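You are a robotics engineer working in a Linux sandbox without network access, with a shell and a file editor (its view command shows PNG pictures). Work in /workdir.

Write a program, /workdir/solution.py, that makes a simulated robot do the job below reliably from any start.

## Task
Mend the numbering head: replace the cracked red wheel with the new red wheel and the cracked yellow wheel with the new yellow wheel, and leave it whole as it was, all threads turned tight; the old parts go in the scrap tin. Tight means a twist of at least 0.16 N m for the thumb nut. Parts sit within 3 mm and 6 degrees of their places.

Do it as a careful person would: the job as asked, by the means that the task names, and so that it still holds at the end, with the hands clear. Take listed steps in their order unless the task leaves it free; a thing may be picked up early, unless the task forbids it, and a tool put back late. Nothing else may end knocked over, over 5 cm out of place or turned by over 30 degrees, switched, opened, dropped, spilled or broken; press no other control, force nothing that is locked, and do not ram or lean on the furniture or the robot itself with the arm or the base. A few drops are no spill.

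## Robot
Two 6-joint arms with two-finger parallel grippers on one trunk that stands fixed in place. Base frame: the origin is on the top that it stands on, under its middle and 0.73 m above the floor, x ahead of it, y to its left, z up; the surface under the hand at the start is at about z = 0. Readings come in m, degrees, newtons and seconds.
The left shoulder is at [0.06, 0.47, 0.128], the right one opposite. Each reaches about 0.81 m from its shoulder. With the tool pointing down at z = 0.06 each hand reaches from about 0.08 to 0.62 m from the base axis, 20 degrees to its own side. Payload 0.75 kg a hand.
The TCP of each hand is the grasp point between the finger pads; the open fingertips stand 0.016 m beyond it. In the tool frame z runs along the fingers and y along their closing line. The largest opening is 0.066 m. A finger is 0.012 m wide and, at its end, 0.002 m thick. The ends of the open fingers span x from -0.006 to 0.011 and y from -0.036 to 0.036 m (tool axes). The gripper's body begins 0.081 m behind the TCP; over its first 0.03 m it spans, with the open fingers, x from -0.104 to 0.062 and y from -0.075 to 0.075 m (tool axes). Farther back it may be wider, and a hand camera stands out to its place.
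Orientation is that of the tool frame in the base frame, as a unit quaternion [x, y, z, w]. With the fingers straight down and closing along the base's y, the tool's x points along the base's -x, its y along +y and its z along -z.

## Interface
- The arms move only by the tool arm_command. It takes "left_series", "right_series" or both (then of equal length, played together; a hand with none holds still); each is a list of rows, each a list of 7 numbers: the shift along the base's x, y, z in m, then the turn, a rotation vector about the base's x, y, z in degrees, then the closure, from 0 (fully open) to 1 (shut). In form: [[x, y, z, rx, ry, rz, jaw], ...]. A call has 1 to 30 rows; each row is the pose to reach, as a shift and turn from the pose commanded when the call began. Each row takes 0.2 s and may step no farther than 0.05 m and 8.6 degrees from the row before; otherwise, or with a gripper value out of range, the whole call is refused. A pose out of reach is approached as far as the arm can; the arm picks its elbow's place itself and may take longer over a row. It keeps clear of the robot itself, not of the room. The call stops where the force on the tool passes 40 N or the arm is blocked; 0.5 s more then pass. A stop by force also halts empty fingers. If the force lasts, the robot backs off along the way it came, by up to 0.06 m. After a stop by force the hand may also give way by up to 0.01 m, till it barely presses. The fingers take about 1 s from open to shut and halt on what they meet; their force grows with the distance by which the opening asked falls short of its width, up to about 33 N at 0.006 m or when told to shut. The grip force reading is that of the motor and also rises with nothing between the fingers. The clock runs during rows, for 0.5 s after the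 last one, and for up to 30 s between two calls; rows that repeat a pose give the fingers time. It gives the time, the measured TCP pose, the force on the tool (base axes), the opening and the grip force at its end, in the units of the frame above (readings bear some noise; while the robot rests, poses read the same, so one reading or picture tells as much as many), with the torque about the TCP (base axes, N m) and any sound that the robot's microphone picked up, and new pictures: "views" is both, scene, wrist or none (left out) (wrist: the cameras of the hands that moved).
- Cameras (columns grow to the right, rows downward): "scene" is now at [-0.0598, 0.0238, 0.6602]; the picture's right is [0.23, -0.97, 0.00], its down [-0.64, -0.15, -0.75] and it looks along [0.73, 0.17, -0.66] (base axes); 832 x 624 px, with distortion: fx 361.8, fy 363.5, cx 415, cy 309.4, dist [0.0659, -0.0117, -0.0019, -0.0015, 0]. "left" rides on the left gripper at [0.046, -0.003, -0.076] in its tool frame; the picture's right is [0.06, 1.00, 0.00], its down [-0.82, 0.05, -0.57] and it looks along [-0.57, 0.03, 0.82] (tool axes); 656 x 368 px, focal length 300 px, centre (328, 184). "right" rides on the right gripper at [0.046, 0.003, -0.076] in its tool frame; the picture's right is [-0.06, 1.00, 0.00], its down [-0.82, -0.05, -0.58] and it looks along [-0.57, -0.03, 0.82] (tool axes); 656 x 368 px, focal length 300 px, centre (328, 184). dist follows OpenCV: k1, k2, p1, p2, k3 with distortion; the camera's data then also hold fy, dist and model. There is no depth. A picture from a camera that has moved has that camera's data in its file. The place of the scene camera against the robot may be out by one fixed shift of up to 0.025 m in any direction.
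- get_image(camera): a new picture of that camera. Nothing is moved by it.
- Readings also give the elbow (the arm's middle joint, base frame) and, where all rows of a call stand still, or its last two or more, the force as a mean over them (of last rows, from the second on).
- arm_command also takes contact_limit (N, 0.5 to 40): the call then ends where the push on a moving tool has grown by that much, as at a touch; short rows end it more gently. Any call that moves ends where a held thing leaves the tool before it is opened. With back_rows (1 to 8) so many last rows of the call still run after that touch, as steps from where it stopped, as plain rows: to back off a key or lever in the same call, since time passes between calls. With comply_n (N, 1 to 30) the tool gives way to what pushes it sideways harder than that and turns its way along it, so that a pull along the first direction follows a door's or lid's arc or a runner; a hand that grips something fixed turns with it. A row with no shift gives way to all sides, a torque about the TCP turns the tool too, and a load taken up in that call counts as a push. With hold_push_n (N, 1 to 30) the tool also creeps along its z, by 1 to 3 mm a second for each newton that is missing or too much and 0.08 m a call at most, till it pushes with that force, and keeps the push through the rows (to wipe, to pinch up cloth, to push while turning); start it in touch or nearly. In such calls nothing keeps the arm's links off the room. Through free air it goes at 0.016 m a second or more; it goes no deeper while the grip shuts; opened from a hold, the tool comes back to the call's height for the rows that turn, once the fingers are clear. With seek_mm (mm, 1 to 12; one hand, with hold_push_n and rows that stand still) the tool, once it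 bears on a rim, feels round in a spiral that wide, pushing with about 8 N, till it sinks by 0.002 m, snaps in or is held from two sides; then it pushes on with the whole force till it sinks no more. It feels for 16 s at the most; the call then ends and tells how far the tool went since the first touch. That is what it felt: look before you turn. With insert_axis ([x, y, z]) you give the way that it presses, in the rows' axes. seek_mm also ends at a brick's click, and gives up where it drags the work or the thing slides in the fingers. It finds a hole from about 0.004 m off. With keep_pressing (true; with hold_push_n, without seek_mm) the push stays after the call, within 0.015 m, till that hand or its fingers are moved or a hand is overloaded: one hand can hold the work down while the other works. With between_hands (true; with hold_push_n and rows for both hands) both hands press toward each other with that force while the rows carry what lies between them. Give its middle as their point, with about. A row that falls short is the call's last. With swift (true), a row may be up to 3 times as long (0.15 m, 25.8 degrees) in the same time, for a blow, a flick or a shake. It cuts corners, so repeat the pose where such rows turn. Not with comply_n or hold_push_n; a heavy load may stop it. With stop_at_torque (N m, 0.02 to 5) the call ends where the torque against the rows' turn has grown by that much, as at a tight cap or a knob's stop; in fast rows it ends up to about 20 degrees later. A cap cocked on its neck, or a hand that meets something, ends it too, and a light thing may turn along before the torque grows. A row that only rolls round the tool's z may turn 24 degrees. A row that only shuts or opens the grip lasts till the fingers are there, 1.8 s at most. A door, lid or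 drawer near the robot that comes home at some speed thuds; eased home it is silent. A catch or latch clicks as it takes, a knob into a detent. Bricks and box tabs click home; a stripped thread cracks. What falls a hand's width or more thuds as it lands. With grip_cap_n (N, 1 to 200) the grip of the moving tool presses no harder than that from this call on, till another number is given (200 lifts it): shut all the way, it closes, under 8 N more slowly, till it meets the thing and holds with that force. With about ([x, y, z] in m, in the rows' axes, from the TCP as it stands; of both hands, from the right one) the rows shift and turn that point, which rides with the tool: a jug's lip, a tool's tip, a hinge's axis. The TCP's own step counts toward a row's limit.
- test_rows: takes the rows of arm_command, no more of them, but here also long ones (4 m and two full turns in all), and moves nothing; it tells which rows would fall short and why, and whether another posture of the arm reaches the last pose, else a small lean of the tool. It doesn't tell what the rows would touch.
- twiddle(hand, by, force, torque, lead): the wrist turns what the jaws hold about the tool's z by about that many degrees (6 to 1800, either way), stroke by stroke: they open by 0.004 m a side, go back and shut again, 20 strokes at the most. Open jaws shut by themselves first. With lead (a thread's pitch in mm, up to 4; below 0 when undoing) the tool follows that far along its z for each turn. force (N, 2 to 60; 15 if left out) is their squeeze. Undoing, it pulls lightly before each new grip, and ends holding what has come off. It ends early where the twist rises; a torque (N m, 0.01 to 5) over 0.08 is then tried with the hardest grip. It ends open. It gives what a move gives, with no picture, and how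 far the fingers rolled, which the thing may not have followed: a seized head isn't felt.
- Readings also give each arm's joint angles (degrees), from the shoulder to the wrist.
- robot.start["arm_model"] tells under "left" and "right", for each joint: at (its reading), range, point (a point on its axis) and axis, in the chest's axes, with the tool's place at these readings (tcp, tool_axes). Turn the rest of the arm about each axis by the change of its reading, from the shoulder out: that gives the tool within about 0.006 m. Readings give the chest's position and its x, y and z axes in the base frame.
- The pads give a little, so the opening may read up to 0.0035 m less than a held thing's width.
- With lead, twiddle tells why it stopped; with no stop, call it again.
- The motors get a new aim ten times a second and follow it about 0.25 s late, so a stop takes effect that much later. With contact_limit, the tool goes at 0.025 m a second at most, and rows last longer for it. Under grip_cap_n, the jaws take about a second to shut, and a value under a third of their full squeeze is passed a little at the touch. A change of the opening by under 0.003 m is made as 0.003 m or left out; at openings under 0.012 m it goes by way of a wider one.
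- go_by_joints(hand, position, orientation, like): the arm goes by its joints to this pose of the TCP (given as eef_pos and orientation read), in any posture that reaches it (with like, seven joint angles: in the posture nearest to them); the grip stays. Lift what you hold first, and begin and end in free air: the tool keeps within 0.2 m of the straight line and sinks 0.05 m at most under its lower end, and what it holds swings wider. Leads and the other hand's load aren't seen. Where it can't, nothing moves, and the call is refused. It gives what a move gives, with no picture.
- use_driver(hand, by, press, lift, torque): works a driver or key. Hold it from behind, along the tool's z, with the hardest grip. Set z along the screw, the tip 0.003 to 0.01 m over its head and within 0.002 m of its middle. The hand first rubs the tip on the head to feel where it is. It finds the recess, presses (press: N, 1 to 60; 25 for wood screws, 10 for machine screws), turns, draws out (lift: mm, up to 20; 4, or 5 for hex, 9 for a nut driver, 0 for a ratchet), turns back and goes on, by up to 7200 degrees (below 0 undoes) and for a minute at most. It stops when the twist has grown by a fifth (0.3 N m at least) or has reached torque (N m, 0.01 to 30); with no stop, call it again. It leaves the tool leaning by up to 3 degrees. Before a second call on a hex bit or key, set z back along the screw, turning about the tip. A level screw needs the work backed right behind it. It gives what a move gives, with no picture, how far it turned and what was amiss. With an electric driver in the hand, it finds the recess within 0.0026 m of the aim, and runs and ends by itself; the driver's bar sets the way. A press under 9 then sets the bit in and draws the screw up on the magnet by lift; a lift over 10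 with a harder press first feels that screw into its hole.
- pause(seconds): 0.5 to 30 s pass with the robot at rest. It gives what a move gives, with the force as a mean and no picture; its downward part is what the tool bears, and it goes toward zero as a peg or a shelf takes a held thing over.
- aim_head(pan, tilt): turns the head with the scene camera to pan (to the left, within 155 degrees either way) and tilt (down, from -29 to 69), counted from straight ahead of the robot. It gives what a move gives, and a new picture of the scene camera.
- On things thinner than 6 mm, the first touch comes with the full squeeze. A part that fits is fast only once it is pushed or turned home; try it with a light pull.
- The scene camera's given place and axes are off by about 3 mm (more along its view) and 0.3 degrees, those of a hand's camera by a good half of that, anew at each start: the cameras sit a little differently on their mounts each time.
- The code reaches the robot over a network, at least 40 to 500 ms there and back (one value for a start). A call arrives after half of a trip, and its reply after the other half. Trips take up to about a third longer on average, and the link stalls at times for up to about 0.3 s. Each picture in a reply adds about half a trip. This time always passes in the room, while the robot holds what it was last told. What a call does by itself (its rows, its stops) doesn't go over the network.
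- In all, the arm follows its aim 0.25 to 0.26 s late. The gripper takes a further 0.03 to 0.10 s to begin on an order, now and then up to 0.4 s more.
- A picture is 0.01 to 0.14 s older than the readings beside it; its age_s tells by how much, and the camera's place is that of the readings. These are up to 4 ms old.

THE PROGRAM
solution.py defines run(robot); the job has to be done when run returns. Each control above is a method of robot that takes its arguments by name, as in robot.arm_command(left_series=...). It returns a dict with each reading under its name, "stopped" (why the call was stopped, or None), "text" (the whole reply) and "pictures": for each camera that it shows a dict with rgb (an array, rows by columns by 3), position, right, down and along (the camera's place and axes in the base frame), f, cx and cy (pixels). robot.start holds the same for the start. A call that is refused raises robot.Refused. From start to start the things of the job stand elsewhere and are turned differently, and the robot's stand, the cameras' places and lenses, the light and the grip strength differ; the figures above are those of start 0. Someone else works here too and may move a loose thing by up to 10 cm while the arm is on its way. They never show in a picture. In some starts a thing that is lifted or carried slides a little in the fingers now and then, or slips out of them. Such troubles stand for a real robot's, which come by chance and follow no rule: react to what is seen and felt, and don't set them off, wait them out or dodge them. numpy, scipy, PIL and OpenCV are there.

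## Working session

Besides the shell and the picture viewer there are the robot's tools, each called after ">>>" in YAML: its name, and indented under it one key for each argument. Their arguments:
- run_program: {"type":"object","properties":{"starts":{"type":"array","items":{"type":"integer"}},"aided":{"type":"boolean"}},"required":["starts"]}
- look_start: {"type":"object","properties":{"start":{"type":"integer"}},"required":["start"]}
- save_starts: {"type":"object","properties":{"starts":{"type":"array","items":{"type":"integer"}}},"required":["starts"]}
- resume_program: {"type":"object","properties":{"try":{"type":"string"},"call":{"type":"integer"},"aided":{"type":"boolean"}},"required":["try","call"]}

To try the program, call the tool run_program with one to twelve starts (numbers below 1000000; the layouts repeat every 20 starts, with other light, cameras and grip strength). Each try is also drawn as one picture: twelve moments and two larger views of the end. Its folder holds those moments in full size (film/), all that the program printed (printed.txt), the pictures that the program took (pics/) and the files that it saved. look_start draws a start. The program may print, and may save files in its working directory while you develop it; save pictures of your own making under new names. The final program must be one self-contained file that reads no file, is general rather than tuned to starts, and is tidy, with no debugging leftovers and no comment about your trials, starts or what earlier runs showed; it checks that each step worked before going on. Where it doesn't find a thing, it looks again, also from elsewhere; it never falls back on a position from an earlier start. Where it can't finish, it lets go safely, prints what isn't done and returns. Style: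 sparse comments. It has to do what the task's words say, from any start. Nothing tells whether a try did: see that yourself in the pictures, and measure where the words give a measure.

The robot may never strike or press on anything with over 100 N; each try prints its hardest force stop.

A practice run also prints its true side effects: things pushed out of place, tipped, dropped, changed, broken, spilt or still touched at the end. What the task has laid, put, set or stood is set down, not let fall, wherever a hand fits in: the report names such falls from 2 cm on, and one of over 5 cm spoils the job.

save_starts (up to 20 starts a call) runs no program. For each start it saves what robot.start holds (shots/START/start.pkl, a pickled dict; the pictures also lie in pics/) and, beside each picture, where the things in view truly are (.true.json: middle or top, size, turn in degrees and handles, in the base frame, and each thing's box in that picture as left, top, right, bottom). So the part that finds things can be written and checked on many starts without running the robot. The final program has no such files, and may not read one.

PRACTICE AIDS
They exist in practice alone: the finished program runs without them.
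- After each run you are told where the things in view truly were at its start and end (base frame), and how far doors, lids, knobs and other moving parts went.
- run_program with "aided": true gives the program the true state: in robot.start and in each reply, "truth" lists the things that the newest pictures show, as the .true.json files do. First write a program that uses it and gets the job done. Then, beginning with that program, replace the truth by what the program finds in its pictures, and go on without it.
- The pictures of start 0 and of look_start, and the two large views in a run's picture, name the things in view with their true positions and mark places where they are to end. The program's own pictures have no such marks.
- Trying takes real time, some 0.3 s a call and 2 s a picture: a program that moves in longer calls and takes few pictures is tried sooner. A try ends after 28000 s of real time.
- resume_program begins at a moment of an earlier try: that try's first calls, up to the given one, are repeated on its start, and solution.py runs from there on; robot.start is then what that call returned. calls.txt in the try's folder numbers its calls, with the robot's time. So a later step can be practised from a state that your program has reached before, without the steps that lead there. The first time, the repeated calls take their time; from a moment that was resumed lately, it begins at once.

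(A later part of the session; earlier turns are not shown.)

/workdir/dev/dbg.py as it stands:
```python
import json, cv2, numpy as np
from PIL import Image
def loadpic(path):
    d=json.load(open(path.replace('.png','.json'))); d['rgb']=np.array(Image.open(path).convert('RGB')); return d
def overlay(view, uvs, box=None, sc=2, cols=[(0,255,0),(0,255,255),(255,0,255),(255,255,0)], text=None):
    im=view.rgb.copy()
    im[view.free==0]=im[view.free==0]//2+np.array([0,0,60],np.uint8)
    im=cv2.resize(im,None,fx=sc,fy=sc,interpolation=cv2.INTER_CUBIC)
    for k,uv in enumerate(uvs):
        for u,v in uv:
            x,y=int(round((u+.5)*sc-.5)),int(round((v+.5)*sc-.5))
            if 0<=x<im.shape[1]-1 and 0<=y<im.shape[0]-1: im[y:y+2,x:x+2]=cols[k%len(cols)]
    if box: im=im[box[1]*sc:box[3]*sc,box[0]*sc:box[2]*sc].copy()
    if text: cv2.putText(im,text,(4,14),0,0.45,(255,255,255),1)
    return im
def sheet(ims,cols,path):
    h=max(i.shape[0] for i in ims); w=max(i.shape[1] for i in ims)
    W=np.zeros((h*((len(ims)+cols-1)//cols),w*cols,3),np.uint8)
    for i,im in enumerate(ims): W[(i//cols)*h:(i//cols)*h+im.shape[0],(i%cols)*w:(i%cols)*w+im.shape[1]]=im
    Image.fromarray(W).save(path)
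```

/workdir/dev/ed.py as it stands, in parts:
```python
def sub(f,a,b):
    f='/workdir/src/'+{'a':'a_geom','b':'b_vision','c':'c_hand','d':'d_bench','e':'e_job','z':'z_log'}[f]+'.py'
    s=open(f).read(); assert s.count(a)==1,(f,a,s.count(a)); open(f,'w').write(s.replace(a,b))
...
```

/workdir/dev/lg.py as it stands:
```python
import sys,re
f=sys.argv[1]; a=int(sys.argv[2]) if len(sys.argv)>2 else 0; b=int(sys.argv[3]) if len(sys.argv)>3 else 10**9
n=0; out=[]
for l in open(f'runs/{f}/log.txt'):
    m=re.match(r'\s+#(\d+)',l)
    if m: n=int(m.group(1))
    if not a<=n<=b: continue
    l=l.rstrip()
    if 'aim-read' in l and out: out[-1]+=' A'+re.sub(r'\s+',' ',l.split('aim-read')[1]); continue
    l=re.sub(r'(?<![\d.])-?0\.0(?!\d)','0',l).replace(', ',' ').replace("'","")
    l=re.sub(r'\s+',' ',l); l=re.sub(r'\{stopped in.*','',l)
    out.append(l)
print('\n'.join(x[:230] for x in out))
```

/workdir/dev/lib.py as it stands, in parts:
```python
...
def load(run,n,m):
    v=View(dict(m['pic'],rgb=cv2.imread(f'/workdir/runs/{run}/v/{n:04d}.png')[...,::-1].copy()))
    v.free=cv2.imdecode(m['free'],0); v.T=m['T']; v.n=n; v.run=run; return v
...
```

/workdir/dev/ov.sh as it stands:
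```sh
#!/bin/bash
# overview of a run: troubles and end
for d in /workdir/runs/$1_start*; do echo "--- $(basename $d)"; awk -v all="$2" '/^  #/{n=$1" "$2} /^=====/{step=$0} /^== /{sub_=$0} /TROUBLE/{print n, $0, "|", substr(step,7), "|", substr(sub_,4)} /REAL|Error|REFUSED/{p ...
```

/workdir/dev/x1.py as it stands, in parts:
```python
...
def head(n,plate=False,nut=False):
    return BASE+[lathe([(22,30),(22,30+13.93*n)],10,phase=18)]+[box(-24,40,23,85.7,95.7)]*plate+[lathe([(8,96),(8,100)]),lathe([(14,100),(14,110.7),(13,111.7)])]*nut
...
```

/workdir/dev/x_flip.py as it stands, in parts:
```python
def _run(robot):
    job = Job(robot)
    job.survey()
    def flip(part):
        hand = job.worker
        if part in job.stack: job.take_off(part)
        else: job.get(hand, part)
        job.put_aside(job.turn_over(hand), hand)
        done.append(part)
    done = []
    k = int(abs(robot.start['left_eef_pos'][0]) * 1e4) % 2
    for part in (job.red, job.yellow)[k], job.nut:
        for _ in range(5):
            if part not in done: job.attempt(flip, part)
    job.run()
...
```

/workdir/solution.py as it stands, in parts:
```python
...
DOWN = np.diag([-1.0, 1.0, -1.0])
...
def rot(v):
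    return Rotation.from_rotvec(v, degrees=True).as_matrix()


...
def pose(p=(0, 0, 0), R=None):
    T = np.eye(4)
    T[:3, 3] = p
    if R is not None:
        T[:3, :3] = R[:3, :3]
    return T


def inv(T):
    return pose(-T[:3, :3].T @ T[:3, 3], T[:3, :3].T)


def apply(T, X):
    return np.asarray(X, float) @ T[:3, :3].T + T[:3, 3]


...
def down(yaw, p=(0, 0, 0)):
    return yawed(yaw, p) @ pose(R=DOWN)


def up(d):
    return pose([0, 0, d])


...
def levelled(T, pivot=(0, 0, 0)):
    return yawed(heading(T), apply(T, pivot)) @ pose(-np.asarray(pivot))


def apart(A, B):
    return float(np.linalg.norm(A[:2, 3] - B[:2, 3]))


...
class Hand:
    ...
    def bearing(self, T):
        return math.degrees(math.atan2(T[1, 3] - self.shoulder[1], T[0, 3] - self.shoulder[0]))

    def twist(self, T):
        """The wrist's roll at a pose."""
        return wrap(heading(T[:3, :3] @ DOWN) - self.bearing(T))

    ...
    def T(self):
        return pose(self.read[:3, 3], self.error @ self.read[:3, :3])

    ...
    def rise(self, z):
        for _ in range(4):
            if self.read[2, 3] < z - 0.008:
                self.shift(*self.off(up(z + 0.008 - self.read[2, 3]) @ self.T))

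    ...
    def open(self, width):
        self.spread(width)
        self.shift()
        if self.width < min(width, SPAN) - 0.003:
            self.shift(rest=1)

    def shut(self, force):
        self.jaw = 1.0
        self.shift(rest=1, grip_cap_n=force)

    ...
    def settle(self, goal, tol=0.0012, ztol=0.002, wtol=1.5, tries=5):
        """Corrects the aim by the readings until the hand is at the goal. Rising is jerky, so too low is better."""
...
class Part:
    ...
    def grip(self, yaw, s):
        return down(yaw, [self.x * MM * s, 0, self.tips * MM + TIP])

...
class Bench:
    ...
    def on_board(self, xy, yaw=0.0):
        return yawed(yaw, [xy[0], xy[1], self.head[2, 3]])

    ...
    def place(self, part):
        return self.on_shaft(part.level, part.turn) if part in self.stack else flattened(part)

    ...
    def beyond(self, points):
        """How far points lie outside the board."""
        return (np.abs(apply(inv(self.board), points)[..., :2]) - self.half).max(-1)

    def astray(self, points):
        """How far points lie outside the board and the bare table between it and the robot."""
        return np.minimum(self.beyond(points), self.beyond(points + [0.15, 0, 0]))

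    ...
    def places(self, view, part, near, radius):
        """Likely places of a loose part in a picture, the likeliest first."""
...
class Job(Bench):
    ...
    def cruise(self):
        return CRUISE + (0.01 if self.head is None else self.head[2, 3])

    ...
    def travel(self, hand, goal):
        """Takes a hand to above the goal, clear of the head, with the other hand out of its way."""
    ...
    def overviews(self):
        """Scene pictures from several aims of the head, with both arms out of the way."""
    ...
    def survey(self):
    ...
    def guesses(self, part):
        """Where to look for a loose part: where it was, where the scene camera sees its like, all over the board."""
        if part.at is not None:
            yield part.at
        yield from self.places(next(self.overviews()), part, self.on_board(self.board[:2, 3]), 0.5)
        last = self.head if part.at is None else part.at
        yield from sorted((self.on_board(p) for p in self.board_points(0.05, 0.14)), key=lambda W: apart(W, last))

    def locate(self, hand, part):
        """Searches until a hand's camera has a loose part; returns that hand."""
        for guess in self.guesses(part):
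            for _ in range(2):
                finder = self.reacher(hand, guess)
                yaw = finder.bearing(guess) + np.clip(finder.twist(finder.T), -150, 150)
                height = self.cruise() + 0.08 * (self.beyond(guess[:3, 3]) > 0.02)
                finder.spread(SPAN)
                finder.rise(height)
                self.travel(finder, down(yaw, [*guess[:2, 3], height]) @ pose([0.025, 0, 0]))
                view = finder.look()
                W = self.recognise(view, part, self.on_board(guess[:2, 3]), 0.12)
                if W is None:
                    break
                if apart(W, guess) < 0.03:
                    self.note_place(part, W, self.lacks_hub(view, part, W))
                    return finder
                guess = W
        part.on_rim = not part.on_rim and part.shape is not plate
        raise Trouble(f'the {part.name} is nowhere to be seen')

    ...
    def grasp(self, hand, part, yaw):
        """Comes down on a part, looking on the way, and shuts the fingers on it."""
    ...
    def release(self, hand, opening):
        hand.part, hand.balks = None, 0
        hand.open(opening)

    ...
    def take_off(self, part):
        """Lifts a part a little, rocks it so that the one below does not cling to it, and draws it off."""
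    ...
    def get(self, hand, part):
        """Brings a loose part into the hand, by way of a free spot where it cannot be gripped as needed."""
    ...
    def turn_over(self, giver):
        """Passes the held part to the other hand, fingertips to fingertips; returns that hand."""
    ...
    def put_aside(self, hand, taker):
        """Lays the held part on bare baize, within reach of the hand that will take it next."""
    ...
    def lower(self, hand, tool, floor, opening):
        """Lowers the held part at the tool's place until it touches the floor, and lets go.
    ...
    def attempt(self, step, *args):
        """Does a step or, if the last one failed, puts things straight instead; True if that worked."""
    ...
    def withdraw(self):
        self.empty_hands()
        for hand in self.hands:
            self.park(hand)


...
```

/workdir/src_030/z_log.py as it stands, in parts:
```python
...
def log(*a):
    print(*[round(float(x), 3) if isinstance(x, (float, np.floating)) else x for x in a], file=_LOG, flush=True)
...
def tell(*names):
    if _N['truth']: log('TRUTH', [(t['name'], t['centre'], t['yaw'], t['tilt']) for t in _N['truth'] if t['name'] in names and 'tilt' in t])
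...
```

View /workdir/pics/m.png

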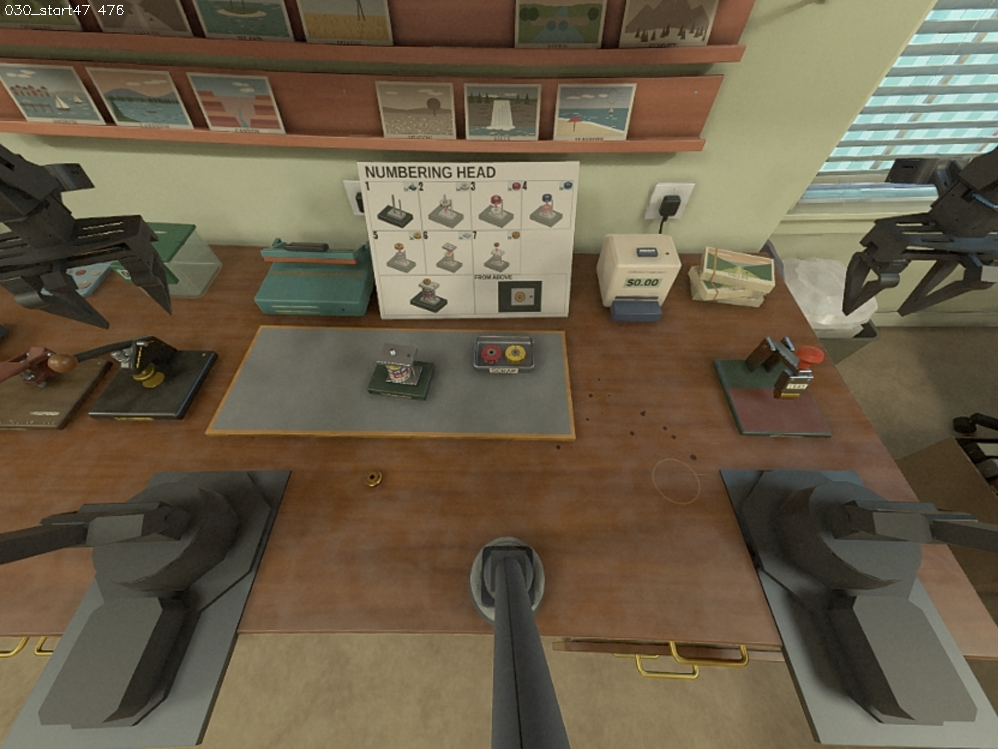

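```bash
cd /workdir; python - <<'E'
exec(open('dev/ed.py').read())
sub('d','''        """How far points lie outside the board and the bare table between it and the robot."""
        return np.minimum(self.beyond(points), self.beyond(points + [0.15, 0, 0]))''',
'''        """How far points lie outside the board and the bare table before it, between the arms' feet."""
        table = np.maximum(self.beyond(points + [0.15, 0, 0]), np.abs(points[..., 1]) - 0.31)
        return np.minimum(self.beyond(points), table)''')
sub('e','''        yield from self.places(next(self.overviews()), part, self.on_board(self.board[:2, 3]), 0.5)
''','''        for W in self.places(next(self.overviews()), part, self.on_board(self.board[:2, 3]), 0.5):
            if W[0, 3] > 0.08 and all(apart(W, pose(hand.shoulder)) > 0.14 for hand in self.hands):
                yield W
''')
sub('e','0.08 * (self.beyond(guess[:3, 3]) > 0.02)','0.08 * (self.astray(guess[:3, 3]) > 0.02)')
E
cat > dev/x_rim.py <<'E'
def _run(robot):
    job = Job(robot)
    job.survey()
    hand = job.worker
    done = []
    def fetch(part):
        if part in job.stack: job.take_off(part)
        else: job.get(hand, part)
    def stand(part):
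        fetch(part)
        job.put_aside(hand, hand)
        job.locate(hand, part)
        W = job.place(part)
        yaw = min(part.grips, key=lambda y: abs(hand.twist(W @ part.grip(y, job.s))))
        job.grasp(hand, part, yaw)
        W = hand.T @ hand.hold
        job.release(hand, hand.width + 0.012)
        centre = apply(W, [0, 0, 0.0085 if part is job.nut else 0.0055])
        def pitched(a, c, back):
            return pose(c, levelled(hand.T @ pose(R=DOWN))[:3, :3] @ DOWN @ rot([0, a, 0])) @ up(-back)
        hand.rise(hand.T[2, 3] + 0.04)
        goal = pitched(SIGN * 40, centre + [0, 0, 0.002 if part is job.nut else 0.004], 0.012)
        hand.settle(up(0.03) @ goal, tries=3)
        hand.settle(goal, ztol=0.0012)
        hand.shut(40)
        H = inv(hand.T) @ W
        hand.part, hand.full, hand.hold, hand.taken = part, hand.width, H, H
        hand.rise(hand.T[2, 3] + 0.04)
        tool = pitched(-SIGN * 48, centre + [0, 0, 0.05], 0.012)
        hand.settle(tool, 0.005, 0.01, 3, tries=2)
        job.lower(hand, tool, job.head[2, 3], hand.width + 0.016)
        hand.rise(job.cruise())
        hand.settle(pitched(0, hand.T[:3, 3], 0), 0.005, 0.01, 3, tries=1)
        hand.anchored = False
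        part.at, part.oriented = job.on_board(centre), part.shape is not wheel
        done.append(part)
    def lose(part):
        fetch(part)
        h = job.turn_over(hand) if part is job.nut else hand
        y = np.clip(job.head[1, 3], -0.2, 0.2) * (1 if h is hand else 0.3)
        tool = down(0, [0.155, y, 0.02]); tool = down(h.bearing(tool), tool[:3, 3])
        job.travel(h, tool)
        job.lower(h, tool, job.head[2, 3] - 0.006, h.width + 0.016)
        part.at, part.oriented = job.on_board(job.head[:2, 3] + [0.05, 0.1]), part.shape is not wheel
        done.append(part)
    def rescue(part):
        job.get(hand, part)
        tell(part.name)
        job.put_aside(hand, hand)
        done.remove(part)
    k = int(abs(robot.start['left_eef_pos'][0]) * 1e4) % 4
    log('MODE', k)
    parts = (job.red, job.yellow)[k // 2], job.nut
    for part, how in zip(parts, (stand, lose)[::1 - 2 * (k % 2)]):
        log('===== stage', how.__name__, part.name)
        for _ in range(5):
            if part not in done: job.attempt(how, part)
        log('===== rescue', part.name)
        for _ in range(7):
            if part in done: job.attempt(rescue, part)
    job.withdraw()
SIGN = -1
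BUDGET = 16
E
cat src/[a-e]_*.py src/z_log.py dev/x_rim.py > solution.py
python - <<'E'
import pickle,glob
for k in range(0,40):
    try: s=pickle.load(open(f'/workdir/shots/{k}/start.pkl','rb'))
    except Exception: continue
    print(k,int(abs(s['left_eef_pos'][0])*1e4)%4,end=' | ')
E
```

```text
0 3 | 1 0 | 2 1 | 3 0 | 4 2 | 5 2 | 6 0 | 7 0 | 8 2 | 9 1 | 10 1 | 11 2 | 12 0 | 13 1 | 14 1 | 15 0 | 16 3 | 17 0 | 18 2 | 19 0 | 20 0 | 21 3 | 22 0 | 23 1 | 24 3 | 25 3 | 26 3 | 27 1 | 28 3 | 29 3 | 30 0 | 31 2 | 32 1 | 33 0 | 34 0 | 35 0 | 36 1 | 37 3 | 38 2 | 39 0 | 
```

```bash
cd /workdir; sed -i 's/^SIGN = -1/SIGN = 1/; s/SIGN \* 40/SIGN * 33/; s/SIGN \* 48/SIGN * 53/' dev/x_rim.py; cat src/[a-e]_*.py src/z_log.py dev/x_rim.py > solution.py
```

```text
(no output)
```

>>> run_program:
  starts: [1,2,4,16]
  aided: true

```text
start 1: the program ran to its end; ended at 545 s after 402 calls; force stops 0; side effects: none; picture: runs/031_start1/film.png
truly, at the start (base frame, m): white wheel middle [0.341, 0.149, 0.042], turned -87.0 degrees; red wheel middle [0.378, 0.26, 0.013], turned -123.0 degrees; blue wheel middle [0.341, 0.149, 0.069], turned -87.0 degrees; yellow wheel middle [0.333, 0.478, 0.013], turned 148.0 degrees; end plate middle [0.342, 0.141, 0.094], turned -87.0 degrees; thumb nut middle [0.341, 0.149, 0.107], turned -87.0 degrees; cracked red wheel middle [0.341, 0.149, 0.055], turned -87.0 degrees; cracked yellow wheel middle [0.341, 0.149, 0.082], turned -87.0 degrees; scrap tin top [0.401, -0.05, 0.01], turned -87.0 degrees; scrap tin middle [0.401, -0.05, 0.018], turned -87.0 degrees; library seal press lever middle [0.27, 0.601, 0.128], turned to -0.0 degrees (shut 0.0, open 26.0); service block middle [0.341, 0.149, 0.058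], turned -87.0 degrees; grey baize board middle [0.341, 0.149, 0.001], turned -87.0 degrees; sleeve heat sealer bar middle [0.59, 0.386, 0.091], turned to -0.0 degrees (shut 0.0, open 24.0); library seal press seal die middle [0.297, 0.603, 0.054], slid to -0.0 (shut 0.0, open 0.016); sleeve heat sealer middle [0.58, 0.385, 0.033], turned -87.0 degrees
truly, at the end (base frame, m): white wheel middle [0.341, 0.149, 0.042], turned -88.0 degrees; red wheel middle [0.338, 0.28, 0.013], turned 61.0 degrees; blue wheel middle [0.341, 0.149, 0.069], turned -88.0 degrees; yellow wheel middle [0.333, 0.478, 0.013], turned 148.0 degrees; end plate middle [0.341, 0.142, 0.094], turned -88.0 degrees; thumb nut middle [0.408, 0.352, 0.014], turned -140.0 degrees; cracked red wheel middle [0.341, 0.149, 0.055], turned -88.0 degrees; cracked yellow wheel middle [0.341, 0.149, 0.082], turned -88.0 degrees; scrap tin top [0.401, -0.05, 0.01], turned -87.0 degrees; library seal press lever middle [0.27, 0.601, 0.128], turned to -0.0 degrees (shut 0.0, open 26.0); numbering press knob middle [0.342, -0.546, 0.07], turned to -0.0 degrees (shut 0.0, open 18.0); library seal press seal die middle [0.297, 0.603, 0.054], slid to -0.0 (shut 0.0, open 0.016); numbering press middle [0.346, -0.546, 0.038], turned -87.0 degrees; library seal press middle [0.297, 0.603, 0.045], turned -87.0 degrees; coin counting bank zero key middle [0.505, 0.667, 0.075], slid to -0.0 (shut 0.0, open 0.003); sleeve heat sealer bar middle [0.59, 0.386, 0.091], turned to -0.0 degrees (shut 0.0, open 24.0)
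truly, parts that move: library seal press lever turns from 0 (shut) to 26 (open) degrees: -0 at the start, -0 to -0 on the way, -0 at the end; sleeve heat sealer bar turns from 0 (shut) to 24 (open) degrees: -0 at the start, -0 to -0 on the way, -0 at the end; library seal press seal die slides from 0 (shut) to 16 (open) mm: -0 at the start, -0 to -0 on the way, -0 at the end; coin counting bank zero key slides from 0 (shut) to 3 (open) mm: -0 at the start, -0 to -0 on the way, -0 at the end; hole punch lever turns from 0 (shut) to 20 (open) degrees: -0 at the start, -0 to -0 on the way, -0 at the end; numbering press knob turns from 0 (shut) to 18 (open) degrees: -0 at the start, -0 to -0 on the way, -0 at the end; postage printer print key slides from 0 (shut) to 3 (open) mm: -0 at the start, -0 to -0 on the way, -0 at the end

start 2: the program ran to its end; ended at 468 s after 323 calls; force stops 0; side effects: none; picture: runs/031_start2/film.png
truly, at the start (base frame, m): white wheel middle [0.325, 0.067, 0.04], turned -85.0 degrees; red wheel middle [0.299, 0.217, 0.012], turned -121.0 degrees; blue wheel middle [0.325, 0.067, 0.065], turned -85.0 degrees; yellow wheel middle [0.304, 0.402, 0.011], turned -169.0 degrees; end plate middle [0.326, 0.06, 0.089], turned -85.0 degrees; thumb nut middle [0.325, 0.067, 0.102], turned -85.0 degrees; cracked red wheel middle [0.325, 0.067, 0.053], turned -85.0 degrees; cracked yellow wheel middle [0.325, 0.067, 0.078], turned -85.0 degrees; scrap tin top [0.397, -0.126, 0.01], turned -85.0 degrees; numbering press knob middle [0.356, -0.628, 0.069], turned to -0.0 degrees (shut 0.0, open 18.0); service block middle [0.325, 0.067, 0.055], turned -85.0 degrees; postage printer print key middle [0.603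, -0.395, 0.124], slid to -0.0 (shut 0.0, open 0.003); grey baize board middle [0.325, 0.067, 0.0], turned -85.0 degrees; numbering press middle [0.36, -0.627, 0.037], turned -85.0 degrees; postage printer middle [0.615, -0.394, 0.057], turned -85.0 degrees; sleeve heat sealer bar middle [0.564, 0.314, 0.091], turned to -0.0 degrees (shut 0.0, open 24.0)
truly, at the end (base frame, m): white wheel middle [0.325, 0.068, 0.04], turned -84.0 degrees; red wheel middle [0.302, 0.193, 0.012], turned -14.0 degrees; blue wheel middle [0.325, 0.068, 0.065], turned -84.0 degrees; yellow wheel middle [0.304, 0.403, 0.011], turned -168.0 degrees; end plate middle [0.326, 0.061, 0.089], turned -84.0 degrees; thumb nut middle [0.382, 0.184, 0.018], turned 55.0 degrees; cracked red wheel middle [0.325, 0.068, 0.053], turned -84.0 degrees; cracked yellow wheel middle [0.325, 0.068, 0.078], turned -84.0 degrees; scrap tin top [0.397, -0.126, 0.01], turned -85.0 degrees; library seal press lever middle [0.249, 0.529, 0.127], turned to -0.0 degrees (shut 0.0, open 26.0); library seal press seal die middle [0.276, 0.53, 0.053], slid to -0.0 (shut 0.0, open 0.016); library seal press middle [0.276, 0.53, 0.044], turned -88.0 degrees; numbering press knob middle [0.356, -0.628, 0.069], turned to -0.0 degrees (shut 0.0, open 18.0); coin counting bank zero key middle [0.466, 0.592, 0.074], slid to -0.0 (shut 0.0, open 0.003); hole punch lever middle [0.222, 0.706, 0.069], turned to -0.0 degrees (shut 0.0, open 20.0); numbering press middle [0.36, -0.627, 0.037], turned -85.0 degrees
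truly, parts that move: numbering press knob turns from 0 (shut) to 18 (open) degrees: -0 at the start, -0 to -0 on the way, -0 at the end; postage printer print key slides from 0 (shut) to 3 (open) mm: -0 at the start, -0 to -0 on the way, -0 at the end; sleeve heat sealer bar turns from 0 (shut) to 24 (open) degrees: -0 at the start, -0 to -0 on the way, -0 at the end; library seal press lever turns from 0 (shut) to 26 (open) degrees: -0 at the start, -0 to -0 on the way, -0 at the end; library seal press seal die slides from 0 (shut) to 16 (open) mm: -0 at the start, -0 to -0 on the way, -0 at the end; coin counting bank zero key slides from 0 (shut) to 3 (open) mm: -0 at the start, -0 to -0 on the way, -0 at the end; hole punch lever turns from 0 (shut) to 20 (open) degrees: -0 at the start, -0 to -0 on the way, -0 at the end

start 4: the program ran to its end; ended at 537 s after 406 calls; force stops 0; side effects: none; picture: runs/031_start4/film.png
truly, at the start (base frame, m): white wheel middle [0.362, 0.107, 0.048], turned -97.0 degrees; red wheel middle [0.476, 0.186, 0.018], turned -60.0 degrees; blue wheel middle [0.362, 0.107, 0.075], turned -97.0 degrees; yellow wheel middle [0.45, 0.39, 0.018], turned 134.0 degrees; end plate middle [0.361, 0.099, 0.101], turned -97.0 degrees; thumb nut middle [0.362, 0.107, 0.114], turned -97.0 degrees; cracked red wheel middle [0.362, 0.107, 0.061], turned -97.0 degrees; cracked yellow wheel middle [0.362, 0.107, 0.089], turned -97.0 degrees; scrap tin top [0.391, -0.094, 0.015], turned -97.0 degrees; scrap tin middle [0.391, -0.094, 0.022], turned -97.0 degrees; service block middle [0.362, 0.107, 0.064], turned -97.0 degrees; grey baize board middle [0.362, 0.107, 0.005], turned -97.0 degrees; leaflet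 middle [0.616, -0.078, 0.122], turned -103.0 degrees; picture postcard middle [0.732, -0.124, 0.308], turned -97.0 degrees; library seal press lever middle [0.366, 0.565, 0.132], turned to -0.0 degrees (shut 0.0, open 26.0); postage printer print key middle [0.537, -0.403, 0.13], slid to -0.0 (shut 0.0, open 0.003)
truly, at the end (base frame, m): white wheel middle [0.362, 0.107, 0.048], turned -97.0 degrees; red wheel middle [0.476, 0.186, 0.018], turned -60.0 degrees; blue wheel middle [0.362, 0.107, 0.075], turned -97.0 degrees; yellow wheel middle [0.377, 0.235, 0.032], turned -136.0 degrees; end plate middle [0.361, 0.099, 0.101], turned -97.0 degrees; thumb nut middle [0.102, -0.294, 0.007], turned -169.0 degrees; cracked red wheel middle [0.362, 0.107, 0.061], turned -97.0 degrees; cracked yellow wheel middle [0.362, 0.107, 0.089], turned -97.0 degrees; scrap tin top [0.391, -0.094, 0.015], turned -97.0 degrees; library seal press lever middle [0.366, 0.565, 0.132], turned to -0.0 degrees (shut 0.0, open 26.0); numbering press knob middle [0.248, -0.579, 0.075], turned to -0.0 degrees (shut 0.0, open 18.0); library seal press seal die middle [0.393, 0.562, 0.058], slid to -0.0 (shut 0.0, open 0.016); numbering press middle [0.251, -0.579, 0.043], turned -97.0 degrees; library seal press middle [0.393, 0.562, 0.05], turned -97.0 degrees; postage printer print key middle [0.537, -0.403, 0.13], slid to -0.0 (shut 0.0, open 0.003); postage printer middle [0.55, -0.404, 0.062], turned -97.0 degrees
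truly, parts that move: library seal press lever turns from 0 (shut) to 26 (open) degrees: -0 at the start, -0 to -0 on the way, -0 at the end; postage printer print key slides from 0 (shut) to 3 (open) mm: -0 at the start, -0 to -0 on the way, -0 at the end; library seal press seal die slides from 0 (shut) to 16 (open) mm: -0 at the start, -0 to -0 on the way, -0 at the end; numbering press knob turns from 0 (shut) to 18 (open) degrees: -0 at the start, -0 to -0 on the way, -0 at the end; hole punch lever turns from 0 (shut) to 20 (open) degrees: -0 at the start, -0 to -0 on the way, -0 at the end; sleeve heat sealer bar turns from 0 (shut) to 24 (open) degrees: -0 at the start, -0 to -0 on the way, -0 at the end; coin counting bank zero key slides from 0 (shut) to 3 (open) mm: -0 at the start, -0 to -0 on the way, -0 at the end

start 16: the program ran to its end; ended at 360 s after 302 calls; force stops 2, the hardest at 63 N; side effects: none; picture: runs/031_start16/film.png
truly, at the start (base frame, m): white wheel middle [0.357, 0.169, 0.043], turned -97.0 degrees; red wheel middle [0.378, 0.329, 0.015], turned -177.0 degrees; blue wheel middle [0.357, 0.169, 0.07], turned -97.0 degrees; yellow wheel middle [0.395, 0.43, 0.015], turned 136.0 degrees; end plate middle [0.356, 0.161, 0.095], turned -97.0 degrees; thumb nut middle [0.357, 0.169, 0.108], turned -97.0 degrees; cracked red wheel middle [0.357, 0.169, 0.057], turned -97.0 degrees; cracked yellow wheel middle [0.357, 0.169, 0.083], turned -97.0 degrees; scrap tin top [0.387, -0.043, 0.012], turned -97.0 degrees; scrap tin middle [0.387, -0.043, 0.02], turned -97.0 degrees; service block middle [0.357, 0.169, 0.059], turned -97.0 degrees; grey baize board middle [0.357, 0.169, 0.002], turned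 -97.0 degrees; library seal press lever middle [0.361, 0.627, 0.129], turned to -0.0 degrees (shut 0.0, open 26.0); leaflet middle [0.585, -0.057, 0.122], turned -99.0 degrees; library seal press seal die middle [0.388, 0.624, 0.055], slid to -0.0 (shut 0.0, open 0.016); sleeve heat sealer bar middle [0.642, 0.362, 0.092], turned to -0.0 degrees (shut 0.0, open 24.0)
truly, at the end (base frame, m): white wheel middle [0.353, 0.168, 0.043], turned -101.0 degrees; red wheel middle [0.378, 0.329, 0.015], turned -177.0 degrees; blue wheel middle [0.353, 0.168, 0.07], turned -101.0 degrees; yellow wheel middle [0.289, 0.296, 0.015], turned 90.0 degrees; end plate middle [0.352, 0.161, 0.095], turned -101.0 degrees; thumb nut middle [0.287, 0.398, 0.021], turned -117.0 degrees; cracked red wheel middle [0.353, 0.168, 0.057], turned -101.0 degrees; cracked yellow wheel middle [0.353, 0.168, 0.083], turned -101.0 degrees; scrap tin top [0.387, -0.043, 0.012], turned -97.0 degrees; numbering press knob middle [0.245, -0.517, 0.071], turned to -0.0 degrees (shut 0.0, open 18.0); library seal press lever middle [0.361, 0.627, 0.129], turned to -0.0 degrees (shut 0.0, open 26.0); numbering press middle [0.248, -0.518, 0.039], turned -97.0 degrees; library seal press seal die middle [0.388, 0.624, 0.055], slid to -0.0 (shut 0.0, open 0.016); postage printer print key middle [0.534, -0.341, 0.126], slid to -0.0 (shut 0.0, open 0.003); library seal press middle [0.388, 0.624, 0.046], turned -97.0 degrees; postcard bundle middle [0.543, -0.568, 0.051], turned -116.0 degrees
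truly, parts that move: library seal press lever turns from 0 (shut) to 26 (open) degrees: -0 at the start, -0 to -0 on the way, -0 at the end; library seal press seal die slides from 0 (shut) to 16 (open) mm: -0 at the start, -0 to -0 on the way, -0 at the end; sleeve heat sealer bar turns from 0 (shut) to 24 (open) degrees: -0 at the start, -0 to -0 on the way, -0 at the end; postage printer print key slides from 0 (shut) to 3 (open) mm: -0 at the start, -0 to -0 on the way, -0 at the end; numbering press knob turns from 0 (shut) to 18 (open) degrees: -0 at the start, -0 to -0 on the way, -0 at the end
```

```bash
cd /workdir; dev/ov.sh 031 all
```

```text
--- 031_start1
#15 23 ===== stage stand red wheel
#21 32 == grasp red wheel left 162
#31 42 == put aside red wheel
#42 57 == grasp red wheel left 90
#70 91 ===== rescue red wheel
#107 136 TROUBLE the red wheel is nowhere to be seen | rescue red wheel | grasp red wheel left 90
#111 142 == grasp red wheel left -18
#125 155 == put aside red wheel
#138 172 == grasp red wheel left -18
#147 181 == turn over red wheel
#163 206 == put aside red wheel
#178 233 == grasp red wheel left -18
#191 246 == put aside red wheel
#200 258 ===== stage lose thumb nut
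#201 260 == grasp thumb nut left -119.646
#216 280 == grasp thumb nut left -119.001
#230 301 == grasp thumb nut left -119.065
#243 319 == grasp thumb nut left -119.119
#255 337 == grasp thumb nut left -118.932
#271 358 == grasp thumb nut left -119.071
#288 380 == grasp thumb nut left -119.17
#304 401 == turn over thumb nut
#329 441 ===== rescue thumb nut
#336 456 == grasp thumb nut left 18
#349 468 == turn over thumb nut
#364 490 == put aside thumb nut
#376 514 == grasp thumb nut left -18
#390 527 == put aside thumb nut
#402 545 REAL 862.337 CPU 16.215 15:02:37
--- 031_start16
#14 20 ===== stage lose yellow wheel
#20 29 == grasp yellow wheel left -162
#39 51 ===== rescue yellow wheel
#50 66 == grasp yellow wheel left 162
#65 80 == put aside yellow wheel
#74 91 ===== stage stand thumb nut
#75 92 == grasp thumb nut left -104.97
#88 109 == grasp thumb nut left -105.093
#99 125 == grasp thumb nut left -105.072
#112 142 == grasp thumb nut left -105.048
#123 158 == grasp thumb nut left -104.72
#136 175 == grasp thumb nut left -104.746
#152 195 == grasp thumb nut left -104.75
#169 215 == grasp thumb nut left -103.217
#186 235 == put aside thumb nut
#197 249 == grasp thumb nut left -18
#222 277 ===== rescue thumb nut
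#224 279 == grasp thumb nut left -54
#231 285 TROUBLE the left hand ran into something | rescue thumb nut | grasp thumb nut left -54
#238 293 == grasp thumb nut left -18
#245 298 TROUBLE the thumb nut is not where it was | rescue thumb nut | grasp thumb nut left -18
#249 302 == grasp thumb nut left 90
#257 308 TROUBLE the left hand ran into something | rescue thumb nut | grasp thumb nut left 90
#299 357 TROUBLE the thumb nut is nowhere to be seen | rescue thumb nut | grasp thumb nut left 90
#302 360 REAL 705.225 CPU 11.19 14:59:57
--- 031_start2
#16 26 ===== stage lose red wheel
#21 34 == grasp red wheel left -18
#42 62 ===== rescue red wheel
#52 78 == grasp red wheel left -18
#65 93 == put aside red wheel
#75 108 ===== stage stand thumb nut
#76 109 == grasp thumb nut left -130.22
#92 130 == grasp thumb nut left -129.496
#105 147 == grasp thumb nut left -129.527
#120 170 == grasp thumb nut left -129.449
#133 191 == grasp thumb nut left -129.705
#146 211 == grasp thumb nut left -129.569
#163 235 == grasp thumb nut left -129.534
#181 260 == grasp thumb nut left -129.804
#197 283 == put aside thumb nut
#208 299 == grasp thumb nut left -18
#236 337 ===== rescue thumb nut
#252 362 == grasp thumb nut left -18
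#257 367 TROUBLE the thumb nut is not where it was | rescue thumb nut | grasp thumb nut left -18
#266 380 == grasp thumb nut left 18
#271 386 TROUBLE the thumb nut is not where it was | rescue thumb nut | grasp thumb nut left 18
#280 399 == grasp thumb nut left 90
#286 406 TROUBLE something is in the way of the left hand | rescue thumb nut | grasp thumb nut left 90
#320 464 TROUBLE the thumb nut is nowhere to be seen | rescue thumb nut | grasp thumb nut left 90
#323 468 REAL 851.271 CPU 12.289 15:02:21
--- 031_start4
#15 22 ===== stage stand yellow wheel
#21 30 == grasp yellow wheel left 162
#32 40 == put aside yellow wheel
#43 52 == grasp yellow wheel left 162
#69 80 ===== rescue yellow wheel
#71 82 == grasp yellow wheel left -54
#74 84 TROUBLE the cracked yellow wheel lies in place of the yellow wheel | rescue yellow wheel | grasp yellow wheel left -54
#99 116 TROUBLE the yellow wheel is nowhere to be seen | rescue yellow wheel | grasp yellow wheel left -54
#128 161 TROUBLE the yellow wheel is nowhere to be seen | rescue yellow wheel | grasp yellow wheel left -54
#150 191 TROUBLE the yellow wheel is nowhere to be seen | rescue yellow wheel | grasp yellow wheel left -54
#150 191 ===== stage lose thumb nut
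#152 192 == grasp thumb nut left -108.706
#167 213 == grasp thumb nut left -108.117
#182 231 == grasp thumb nut left -108.218
#196 249 == grasp thumb nut left -108.111
#211 268 == grasp thumb nut left -108.162
#230 289 == grasp thumb nut left -108.023
#249 310 == turn over thumb nut
#274 347 ===== rescue thumb nut
#281 361 == grasp thumb nut left 54
#289 367 == turn over thumb nut
#293 373 TROUBLE the thumb nut slipped from the fingers | rescue thumb nut | turn over thumb nut
#328 425 TROUBLE the thumb nut is nowhere to be seen | rescue thumb nut | turn over thumb nut
#368 483 TROUBLE the thumb nut is nowhere to be seen | rescue thumb nut | turn over thumb nut
#403 534 TROUBLE the thumb nut is nowhere to be seen | rescue thumb nut | turn over thumb nut
#406 537 REAL 799.941 CPU 38.337 15:01:29
```

```bash
cd /workdir; for r in "031_start16 222 299" "031_start2 236 320" "031_start4 69 150" "031_start1 70 140"; do echo "--- $r"; python dev/lg.py $r | grep -E "^ ?(see|TROUBLE|collar|crack|grip|taken|held|down)" | cut -c1-110; done
```

```text
--- 031_start16 222 299
 see 225 thumb nut q0.60 [286.7 392.5 11.1 -0.3 -0.3 12.5]
 grip -54 room 0.023
 see 228 thumb nut q0.51 [292.1 388.3 -13.7 1.0 0.3 9.0]
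 collar -0.169
 see 230 thumb nut q0.54 [294.5 387.9 -15.9 -0.4 1.2 7.9]
 collar 0.099
TROUBLE the left hand ran into something
 see 235 thumb nut q0.58 [280.6 396.0 11.4 0.4 0.5 -7.4]
 see 239 thumb nut q0.61 [282.1 394.3 8.0 0.3 0.8 18.8]
 grip -18 room 0.021
 see 243 thumb nut q0.54 [284.7 398.2 3.8 0.7 0.1 20.0]
 collar 0.221
 see 246 thumb nut q0.49 [288.0 399.0 3.5 2.3 0 19.8]
TROUBLE the thumb nut is not where it was
 see 250 thumb nut q0.59 [284.8 395.5 -1.8 0.4 -0.6 -9.7]
 grip 90 room 0.012
 see 254 thumb nut q0.53 [286.8 399.9 -11.5 0.4 0 -5.0]
 collar -0.029
 see 256 thumb nut q0.53 [284.8 411.9 -22.1 -0.7 0.2 0.9]
 collar 0.24
TROUBLE the left hand ran into something
 see 261 thumb nut q0.48 [287.8 399.0 -11.4 0.4 -0.4 12.4]
 see 265 thumb nut q0.50 [286.9 399.8 -12.7 0.4 0.2 -3.2]
 see 276 thumb nut q0.55 [279.3 397.8 -14.7 -0.7 0 13.1]
 see 276 thumb nut q0.48 [431.0 513.6 -0.4 -0.1 0.3 5.5]
 see 278 thumb nut q0.67 [279.2 417.5 -14.9 -0.1 -0.2 -6.9]
 see 280 thumb nut q0.54 [287.3 395.6 3.1 0.2 -0.1 2.5]
 see 280 thumb nut q0.58 [321.1 537.3 10.7 0.1 0.3 -6.5]
 see 292 thumb nut q0.49 [489.1 26.6 5.6 -0.4 0 11.1]
 see 295 thumb nut q0.57 [271.4 -190.7 8.4 -0.2 -0.2 -7.6]
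 see 297 thumb nut q0.64 [515.3 -156.3 -1.5 -0.1 0.2 5.5]
 see 300 thumb nut q0.73 [437.9 -178.1 8.1 0 -0.1 -0.3]
TROUBLE the thumb nut is nowhere to be seen
--- 031_start2 236 320
 see 239 thumb nut q0.56 [387.9 183.6 -4.9 0.2 -0.2 -5.9]
 see 239 thumb nut q0.31 [438.5 239.4 18.7 0.3 0 -4.4]
 see 239 thumb nut q0.37 [433.9 277.4 19.5 0.9 0.2 17.1]
 see 239 thumb nut q0.33 [429.8 307.1 21.3 1.0 0.1 8.7]
 see 243 thumb nut q0.58 [376.4 187.9 5.7 0.1 0.1 10.8]
 see 243 thumb nut q0.38 [440.4 230.3 11.9 0.4 0 -5.7]
 see 243 thumb nut q0.36 [431.3 290.8 15.8 0.4 -0.4 -2.7]
 see 243 thumb nut q0.41 [434.9 262.9 14.7 0.3 0.1 -10.9]
 see 251 thumb nut q0.60 [377.2 187.3 7.7 0.2 0.6 -6.0]
 see 253 thumb nut q0.60 [376.7 187.6 7.3 -0.2 0 7.4]
 grip -18 room 0.027
 see 256 thumb nut q0.52 [378.0 186.6 9.3 -0.2 -1.2 8.3]
 collar 0.2
 see 258 thumb nut q0.48 [382.8 185.9 2.9 2.4 -0.8 14.7]
TROUBLE the thumb nut is not where it was
 see 263 thumb nut q0.50 [382.0 185.0 5.7 -0.1 0.5 4.3]
 see 263 thumb nut q0.46 [438.0 250.0 13.8 0.3 0.1 -0.1]
 see 263 thumb nut q0.39 [439.7 235.6 13.4 0.3 0.1 -5.9]
 see 263 thumb nut q0.27 [469.1 70.2 10.0 0 0 0.6]
 see 267 thumb nut q0.64 [376.8 188.0 4.6 -0.1 -0.4 1.8]
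 grip 18 room 0.025
 see 270 thumb nut q0.58 [388.6 182.9 -3.9 0.3 -0.3 1.5]
 collar -0.016
 see 272 thumb nut q0.47 [386.2 182.2 -0.9 0.5 -1.2 -0.8]
TROUBLE the thumb nut is not where it was
 see 277 thumb nut q0.57 [381.8 182.9 12.6 -0.7 -0.4 1.2]
 see 277 thumb nut q0.35 [444.3 291.5 5.1 0 0 1.0]
 see 277 thumb nut q0.40 [434.5 260.0 20.0 0.3 0 18.1]
 see 277 thumb nut q0.35 [441.5 227.4 14.0 0.4 -0.1 10.9]
 see 281 thumb nut q0.62 [385.8 185.2 -5.6 0.2 -0.3 -0.3]
 grip 90 room 0.032
 see 285 thumb nut q0.52 [378.3 198.3 -23.4 -0.9 -0.5 -0.2]
 collar 0.077
TROUBLE something is in the way of the left hand
 see 291 thumb nut q0.46 [382.0 183.3 7.9 -0.5 0.4 7.8]
 see 291 thumb nut q0.39 [447.6 289.0 -3.4 0.1 0.1 -1.2]
 see 291 thumb nut q0.33 [453.0 188.6 17.1 -0.6 -0.1 -5.4]
 see 295 thumb nut q0.47 [379.6 186.1 3.4 0.3 0.3 12.6]
 see 295 thumb nut q0.37 [441.5 253.7 9.5 -0.1 0 4.5]
 see 295 thumb nut q0.33 [437.5 273.8 13.6 -0.2 -0.2 -11.0]
 see 302 thumb nut q0.39 [378.9 187.4 -0.5 0.2 0.6 -3.5]
 see 302 thumb nut q0.49 [438.6 347.5 3.3 0.1 -0.2 2.3]
 see 302 thumb nut q0.34 [451.7 189.9 21.1 -1.2 -0.4 14.3]
 see 304 thumb nut q0.66 [375.9 204.7 -11.3 -0.3 -0.2 17.4]
 see 306 thumb nut q0.50 [382.8 186.4 -2.0 0 0.1 -9.9]
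 see 306 thumb nut q0.43 [443.6 319.4 4.3 -0.1 0.2 -4.5]
 see 306 thumb nut q0.34 [460.2 188.9 -2.7 -0.8 0 12.1]
 see 310 thumb nut q0.55 [372.2 195.1 8.3 0.1 -0.3 4.2]
 see 313 thumb nut q0.44 [474.5 -10.2 14.9 0.1 -0.1 8.2]
 see 313 thumb nut q0.44 [480.9 -43.8 8.8 -0.1 -0.1 12.3]
 see 313 thumb nut q0.41 [483.7 -127.7 9.3 0.5 0 20.7]
 see 313 thumb nut q0.41 [474.4 -91.7 21.1 0.2 0.2 -11.8]
 see 319 thumb nut q0.43 [530.7 -128.9 13.4 -0.1 -0.4 0.1]
 see 319 thumb nut q0.48 [467.0 -102.5 23.7 0.2 0.1 -5.1]
 see 319 thumb nut q0.45 [477.2 -124.2 9.3 0.6 0.1 12.8]
 see 319 thumb nut q0.43 [481.7 -146.8 4.1 0.7 0.1 -13.0]
TROUBLE the thumb nut is nowhere to be seen
--- 031_start4 69 150
 see 72 yellow wheel q0.76 [375.2 232.3 25.0 28.7 -30.0 16.9]
 grip -54 room 0.021
 see 75 yellow wheel q0.53 [375.3 234.3 25.4 28.6 -34.7 16.1]
 crack 0.123
TROUBLE the cracked yellow wheel lies in place of the yellow wheel
TROUBLE the yellow wheel is nowhere to be seen
 see 105 yellow wheel q0.31 [322.2 -201.7 31.1 -6.9 -56.8 -108.6]
 see 105 yellow wheel q0.30 [297.9 -197.6 32.1 -9.9 -56.3 -94.1]
 see 105 yellow wheel q0.52 [267.4 -194.6 35.9 -9.7 -56.4 -99.6]
 see 105 yellow wheel q0.31 [354.2 -207.1 29.6 -8.2 -56.6 -98.5]
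 see 107 yellow wheel q0.51 [351.2 -217.5 43.4 8.9 56.6 62.5]
 see 107 yellow wheel q0.46 [413.2 -228.8 32.7 14.9 55.3 71.4]
 see 107 yellow wheel q0.46 [381.8 -224.2 31.5 10.0 56.4 77.1]
 see 109 yellow wheel q0.49 [302.9 -210.8 45.6 8.6 56.6 95.4]
 see 109 yellow wheel q0.53 [400.9 -229.6 24.1 13.3 55.7 83.2]
 see 109 yellow wheel q0.45 [366.7 -222.7 34.3 12.9 55.8 87.4]
 see 109 yellow wheel q0.45 [336.6 -216.7 41.7 10.5 56.3 77.5]
 see 112 yellow wheel q0.49 [231.5 40.2 35.5 -57.2 2.2 158.9]
 see 112 yellow wheel q0.31 [244.0 130.6 27.7 -56.2 10.1 174.9]
 see 112 yellow wheel q0.35 [234.6 63.6 33.1 -57.0 5.2 -173.8]
 see 114 yellow wheel q0.46 [510.1 216.4 35.8 -55.3 14.6 157.4]
 see 114 yellow wheel q0.42 [499.0 137.4 33.8 -55.1 14.9 154.3]
 see 114 yellow wheel q0.37 [477.6 -18.6 27.6 -54.3 15.2 150.4]
 see 116 yellow wheel q0.35 [219.3 -75.0 32.9 -57.2 3.8 170.4]
 see 116 yellow wheel q0.28 [227.8 -15.7 29.9 -57.0 6.0 171.4]
 see 116 yellow wheel q0.26 [223.3 -46.9 34.0 -57.1 4.8 169.2]
 see 118 yellow wheel q0.39 [252.7 224.3 22.8 -57.1 1.2 -174.2]
 see 118 yellow wheel q0.25 [252.9 194.2 30.7 -57.1 1.1 -174.4]
 see 118 yellow wheel q0.29 [244.0 134.8 28.7 -57.0 3.4 161.4]
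 see 124 yellow wheel q0.48 [523.4 284.6 23.7 -57.1 1.4 -167.6]
 see 124 yellow wheel q0.48 [512.1 240.2 32.3 -57.1 0.8 171.2]
 see 124 yellow wheel q0.55 [517.3 261.3 28.5 -57.1 2.5 170.6]
 see 124 yellow wheel q0.50 [524.9 313.9 31.9 -55.0 15.7 150.5]
 see 127 yellow wheel q0.46 [262.6 -209.5 29.0 11.6 56.0 80.0]
 see 127 yellow wheel q0.48 [206.3 -196.1 48.9 8.5 56.6 78.7]
 see 127 yellow wheel q0.41 [289.4 -215.2 28.5 15.3 55.2 55.4]
 see 127 yellow wheel q0.44 [380.6 -227.9 31.9 11.9 56.0 77.5]
 see 129 yellow wheel q0.40 [444.8 -59.5 32.6 55.8 -12.4 -26.0]
TROUBLE the yellow wheel is nowhere to be seen
TROUBLE the yellow wheel is nowhere to be seen
--- 031_start1 70 140
 see 77 red wheel q0.49 [462.8 450.1 14.5 0.4 0.1 3.6]
 see 87 red wheel q0.63 [337.5 278.1 22.8 20.9 -15.1 25.8]
 see 95 red wheel q0.41 [367.1 496.0 14.9 -0.4 -0.5 23.3]
 see 95 red wheel q0.47 [466.2 389.8 15.0 1.0 0 2.8]
 see 97 red wheel q0.47 [293.0 494.9 12.5 -14.5 17.4 5.9]
 see 97 red wheel q0.41 [250.9 495.7 8.7 -27.9 -13.6 17.8]
TROUBLE the red wheel is nowhere to be seen
 see 112 red wheel q0.76 [331.8 279.0 23.6 51.1 -25.3 -24.0]
 grip -18 room 0.022
 see 115 red wheel q0.76 [330.1 278.0 30.0 50.8 -26.4 -60.1]
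 see 119 red wheel q0.73 [330.4 278.2 29.4 50.8 -26.4 9.2]
 taken [-6.2 0 -9.8 57.3 0 18.0]
 held [-5.8 0.2 -10.2 57.3 0.1 18.4] loose q0.61 [-5.9 0.2 -10.1 57.3 1.2 17.8]
 see 128 held red wheel q0.57 [298.9 199.4 170.4 38.8 -22.1 -11.6]
 down -2.268 [342.5 278.0 23.9 39.0 -22.1 -11.2]
 see 139 red wheel q0.75 [332.6 281.6 13.0 -0.5 0 5.3]
 grip -18 room 0.027
```

```bash
cd /workdir; python dev/vs.py 1.5 4 200,0,460,200 031_start16 225 228 230 243 031_start2 253 256 258 272 031_start4 72 75 031_start1 112 119
```

```text
(no output)
```

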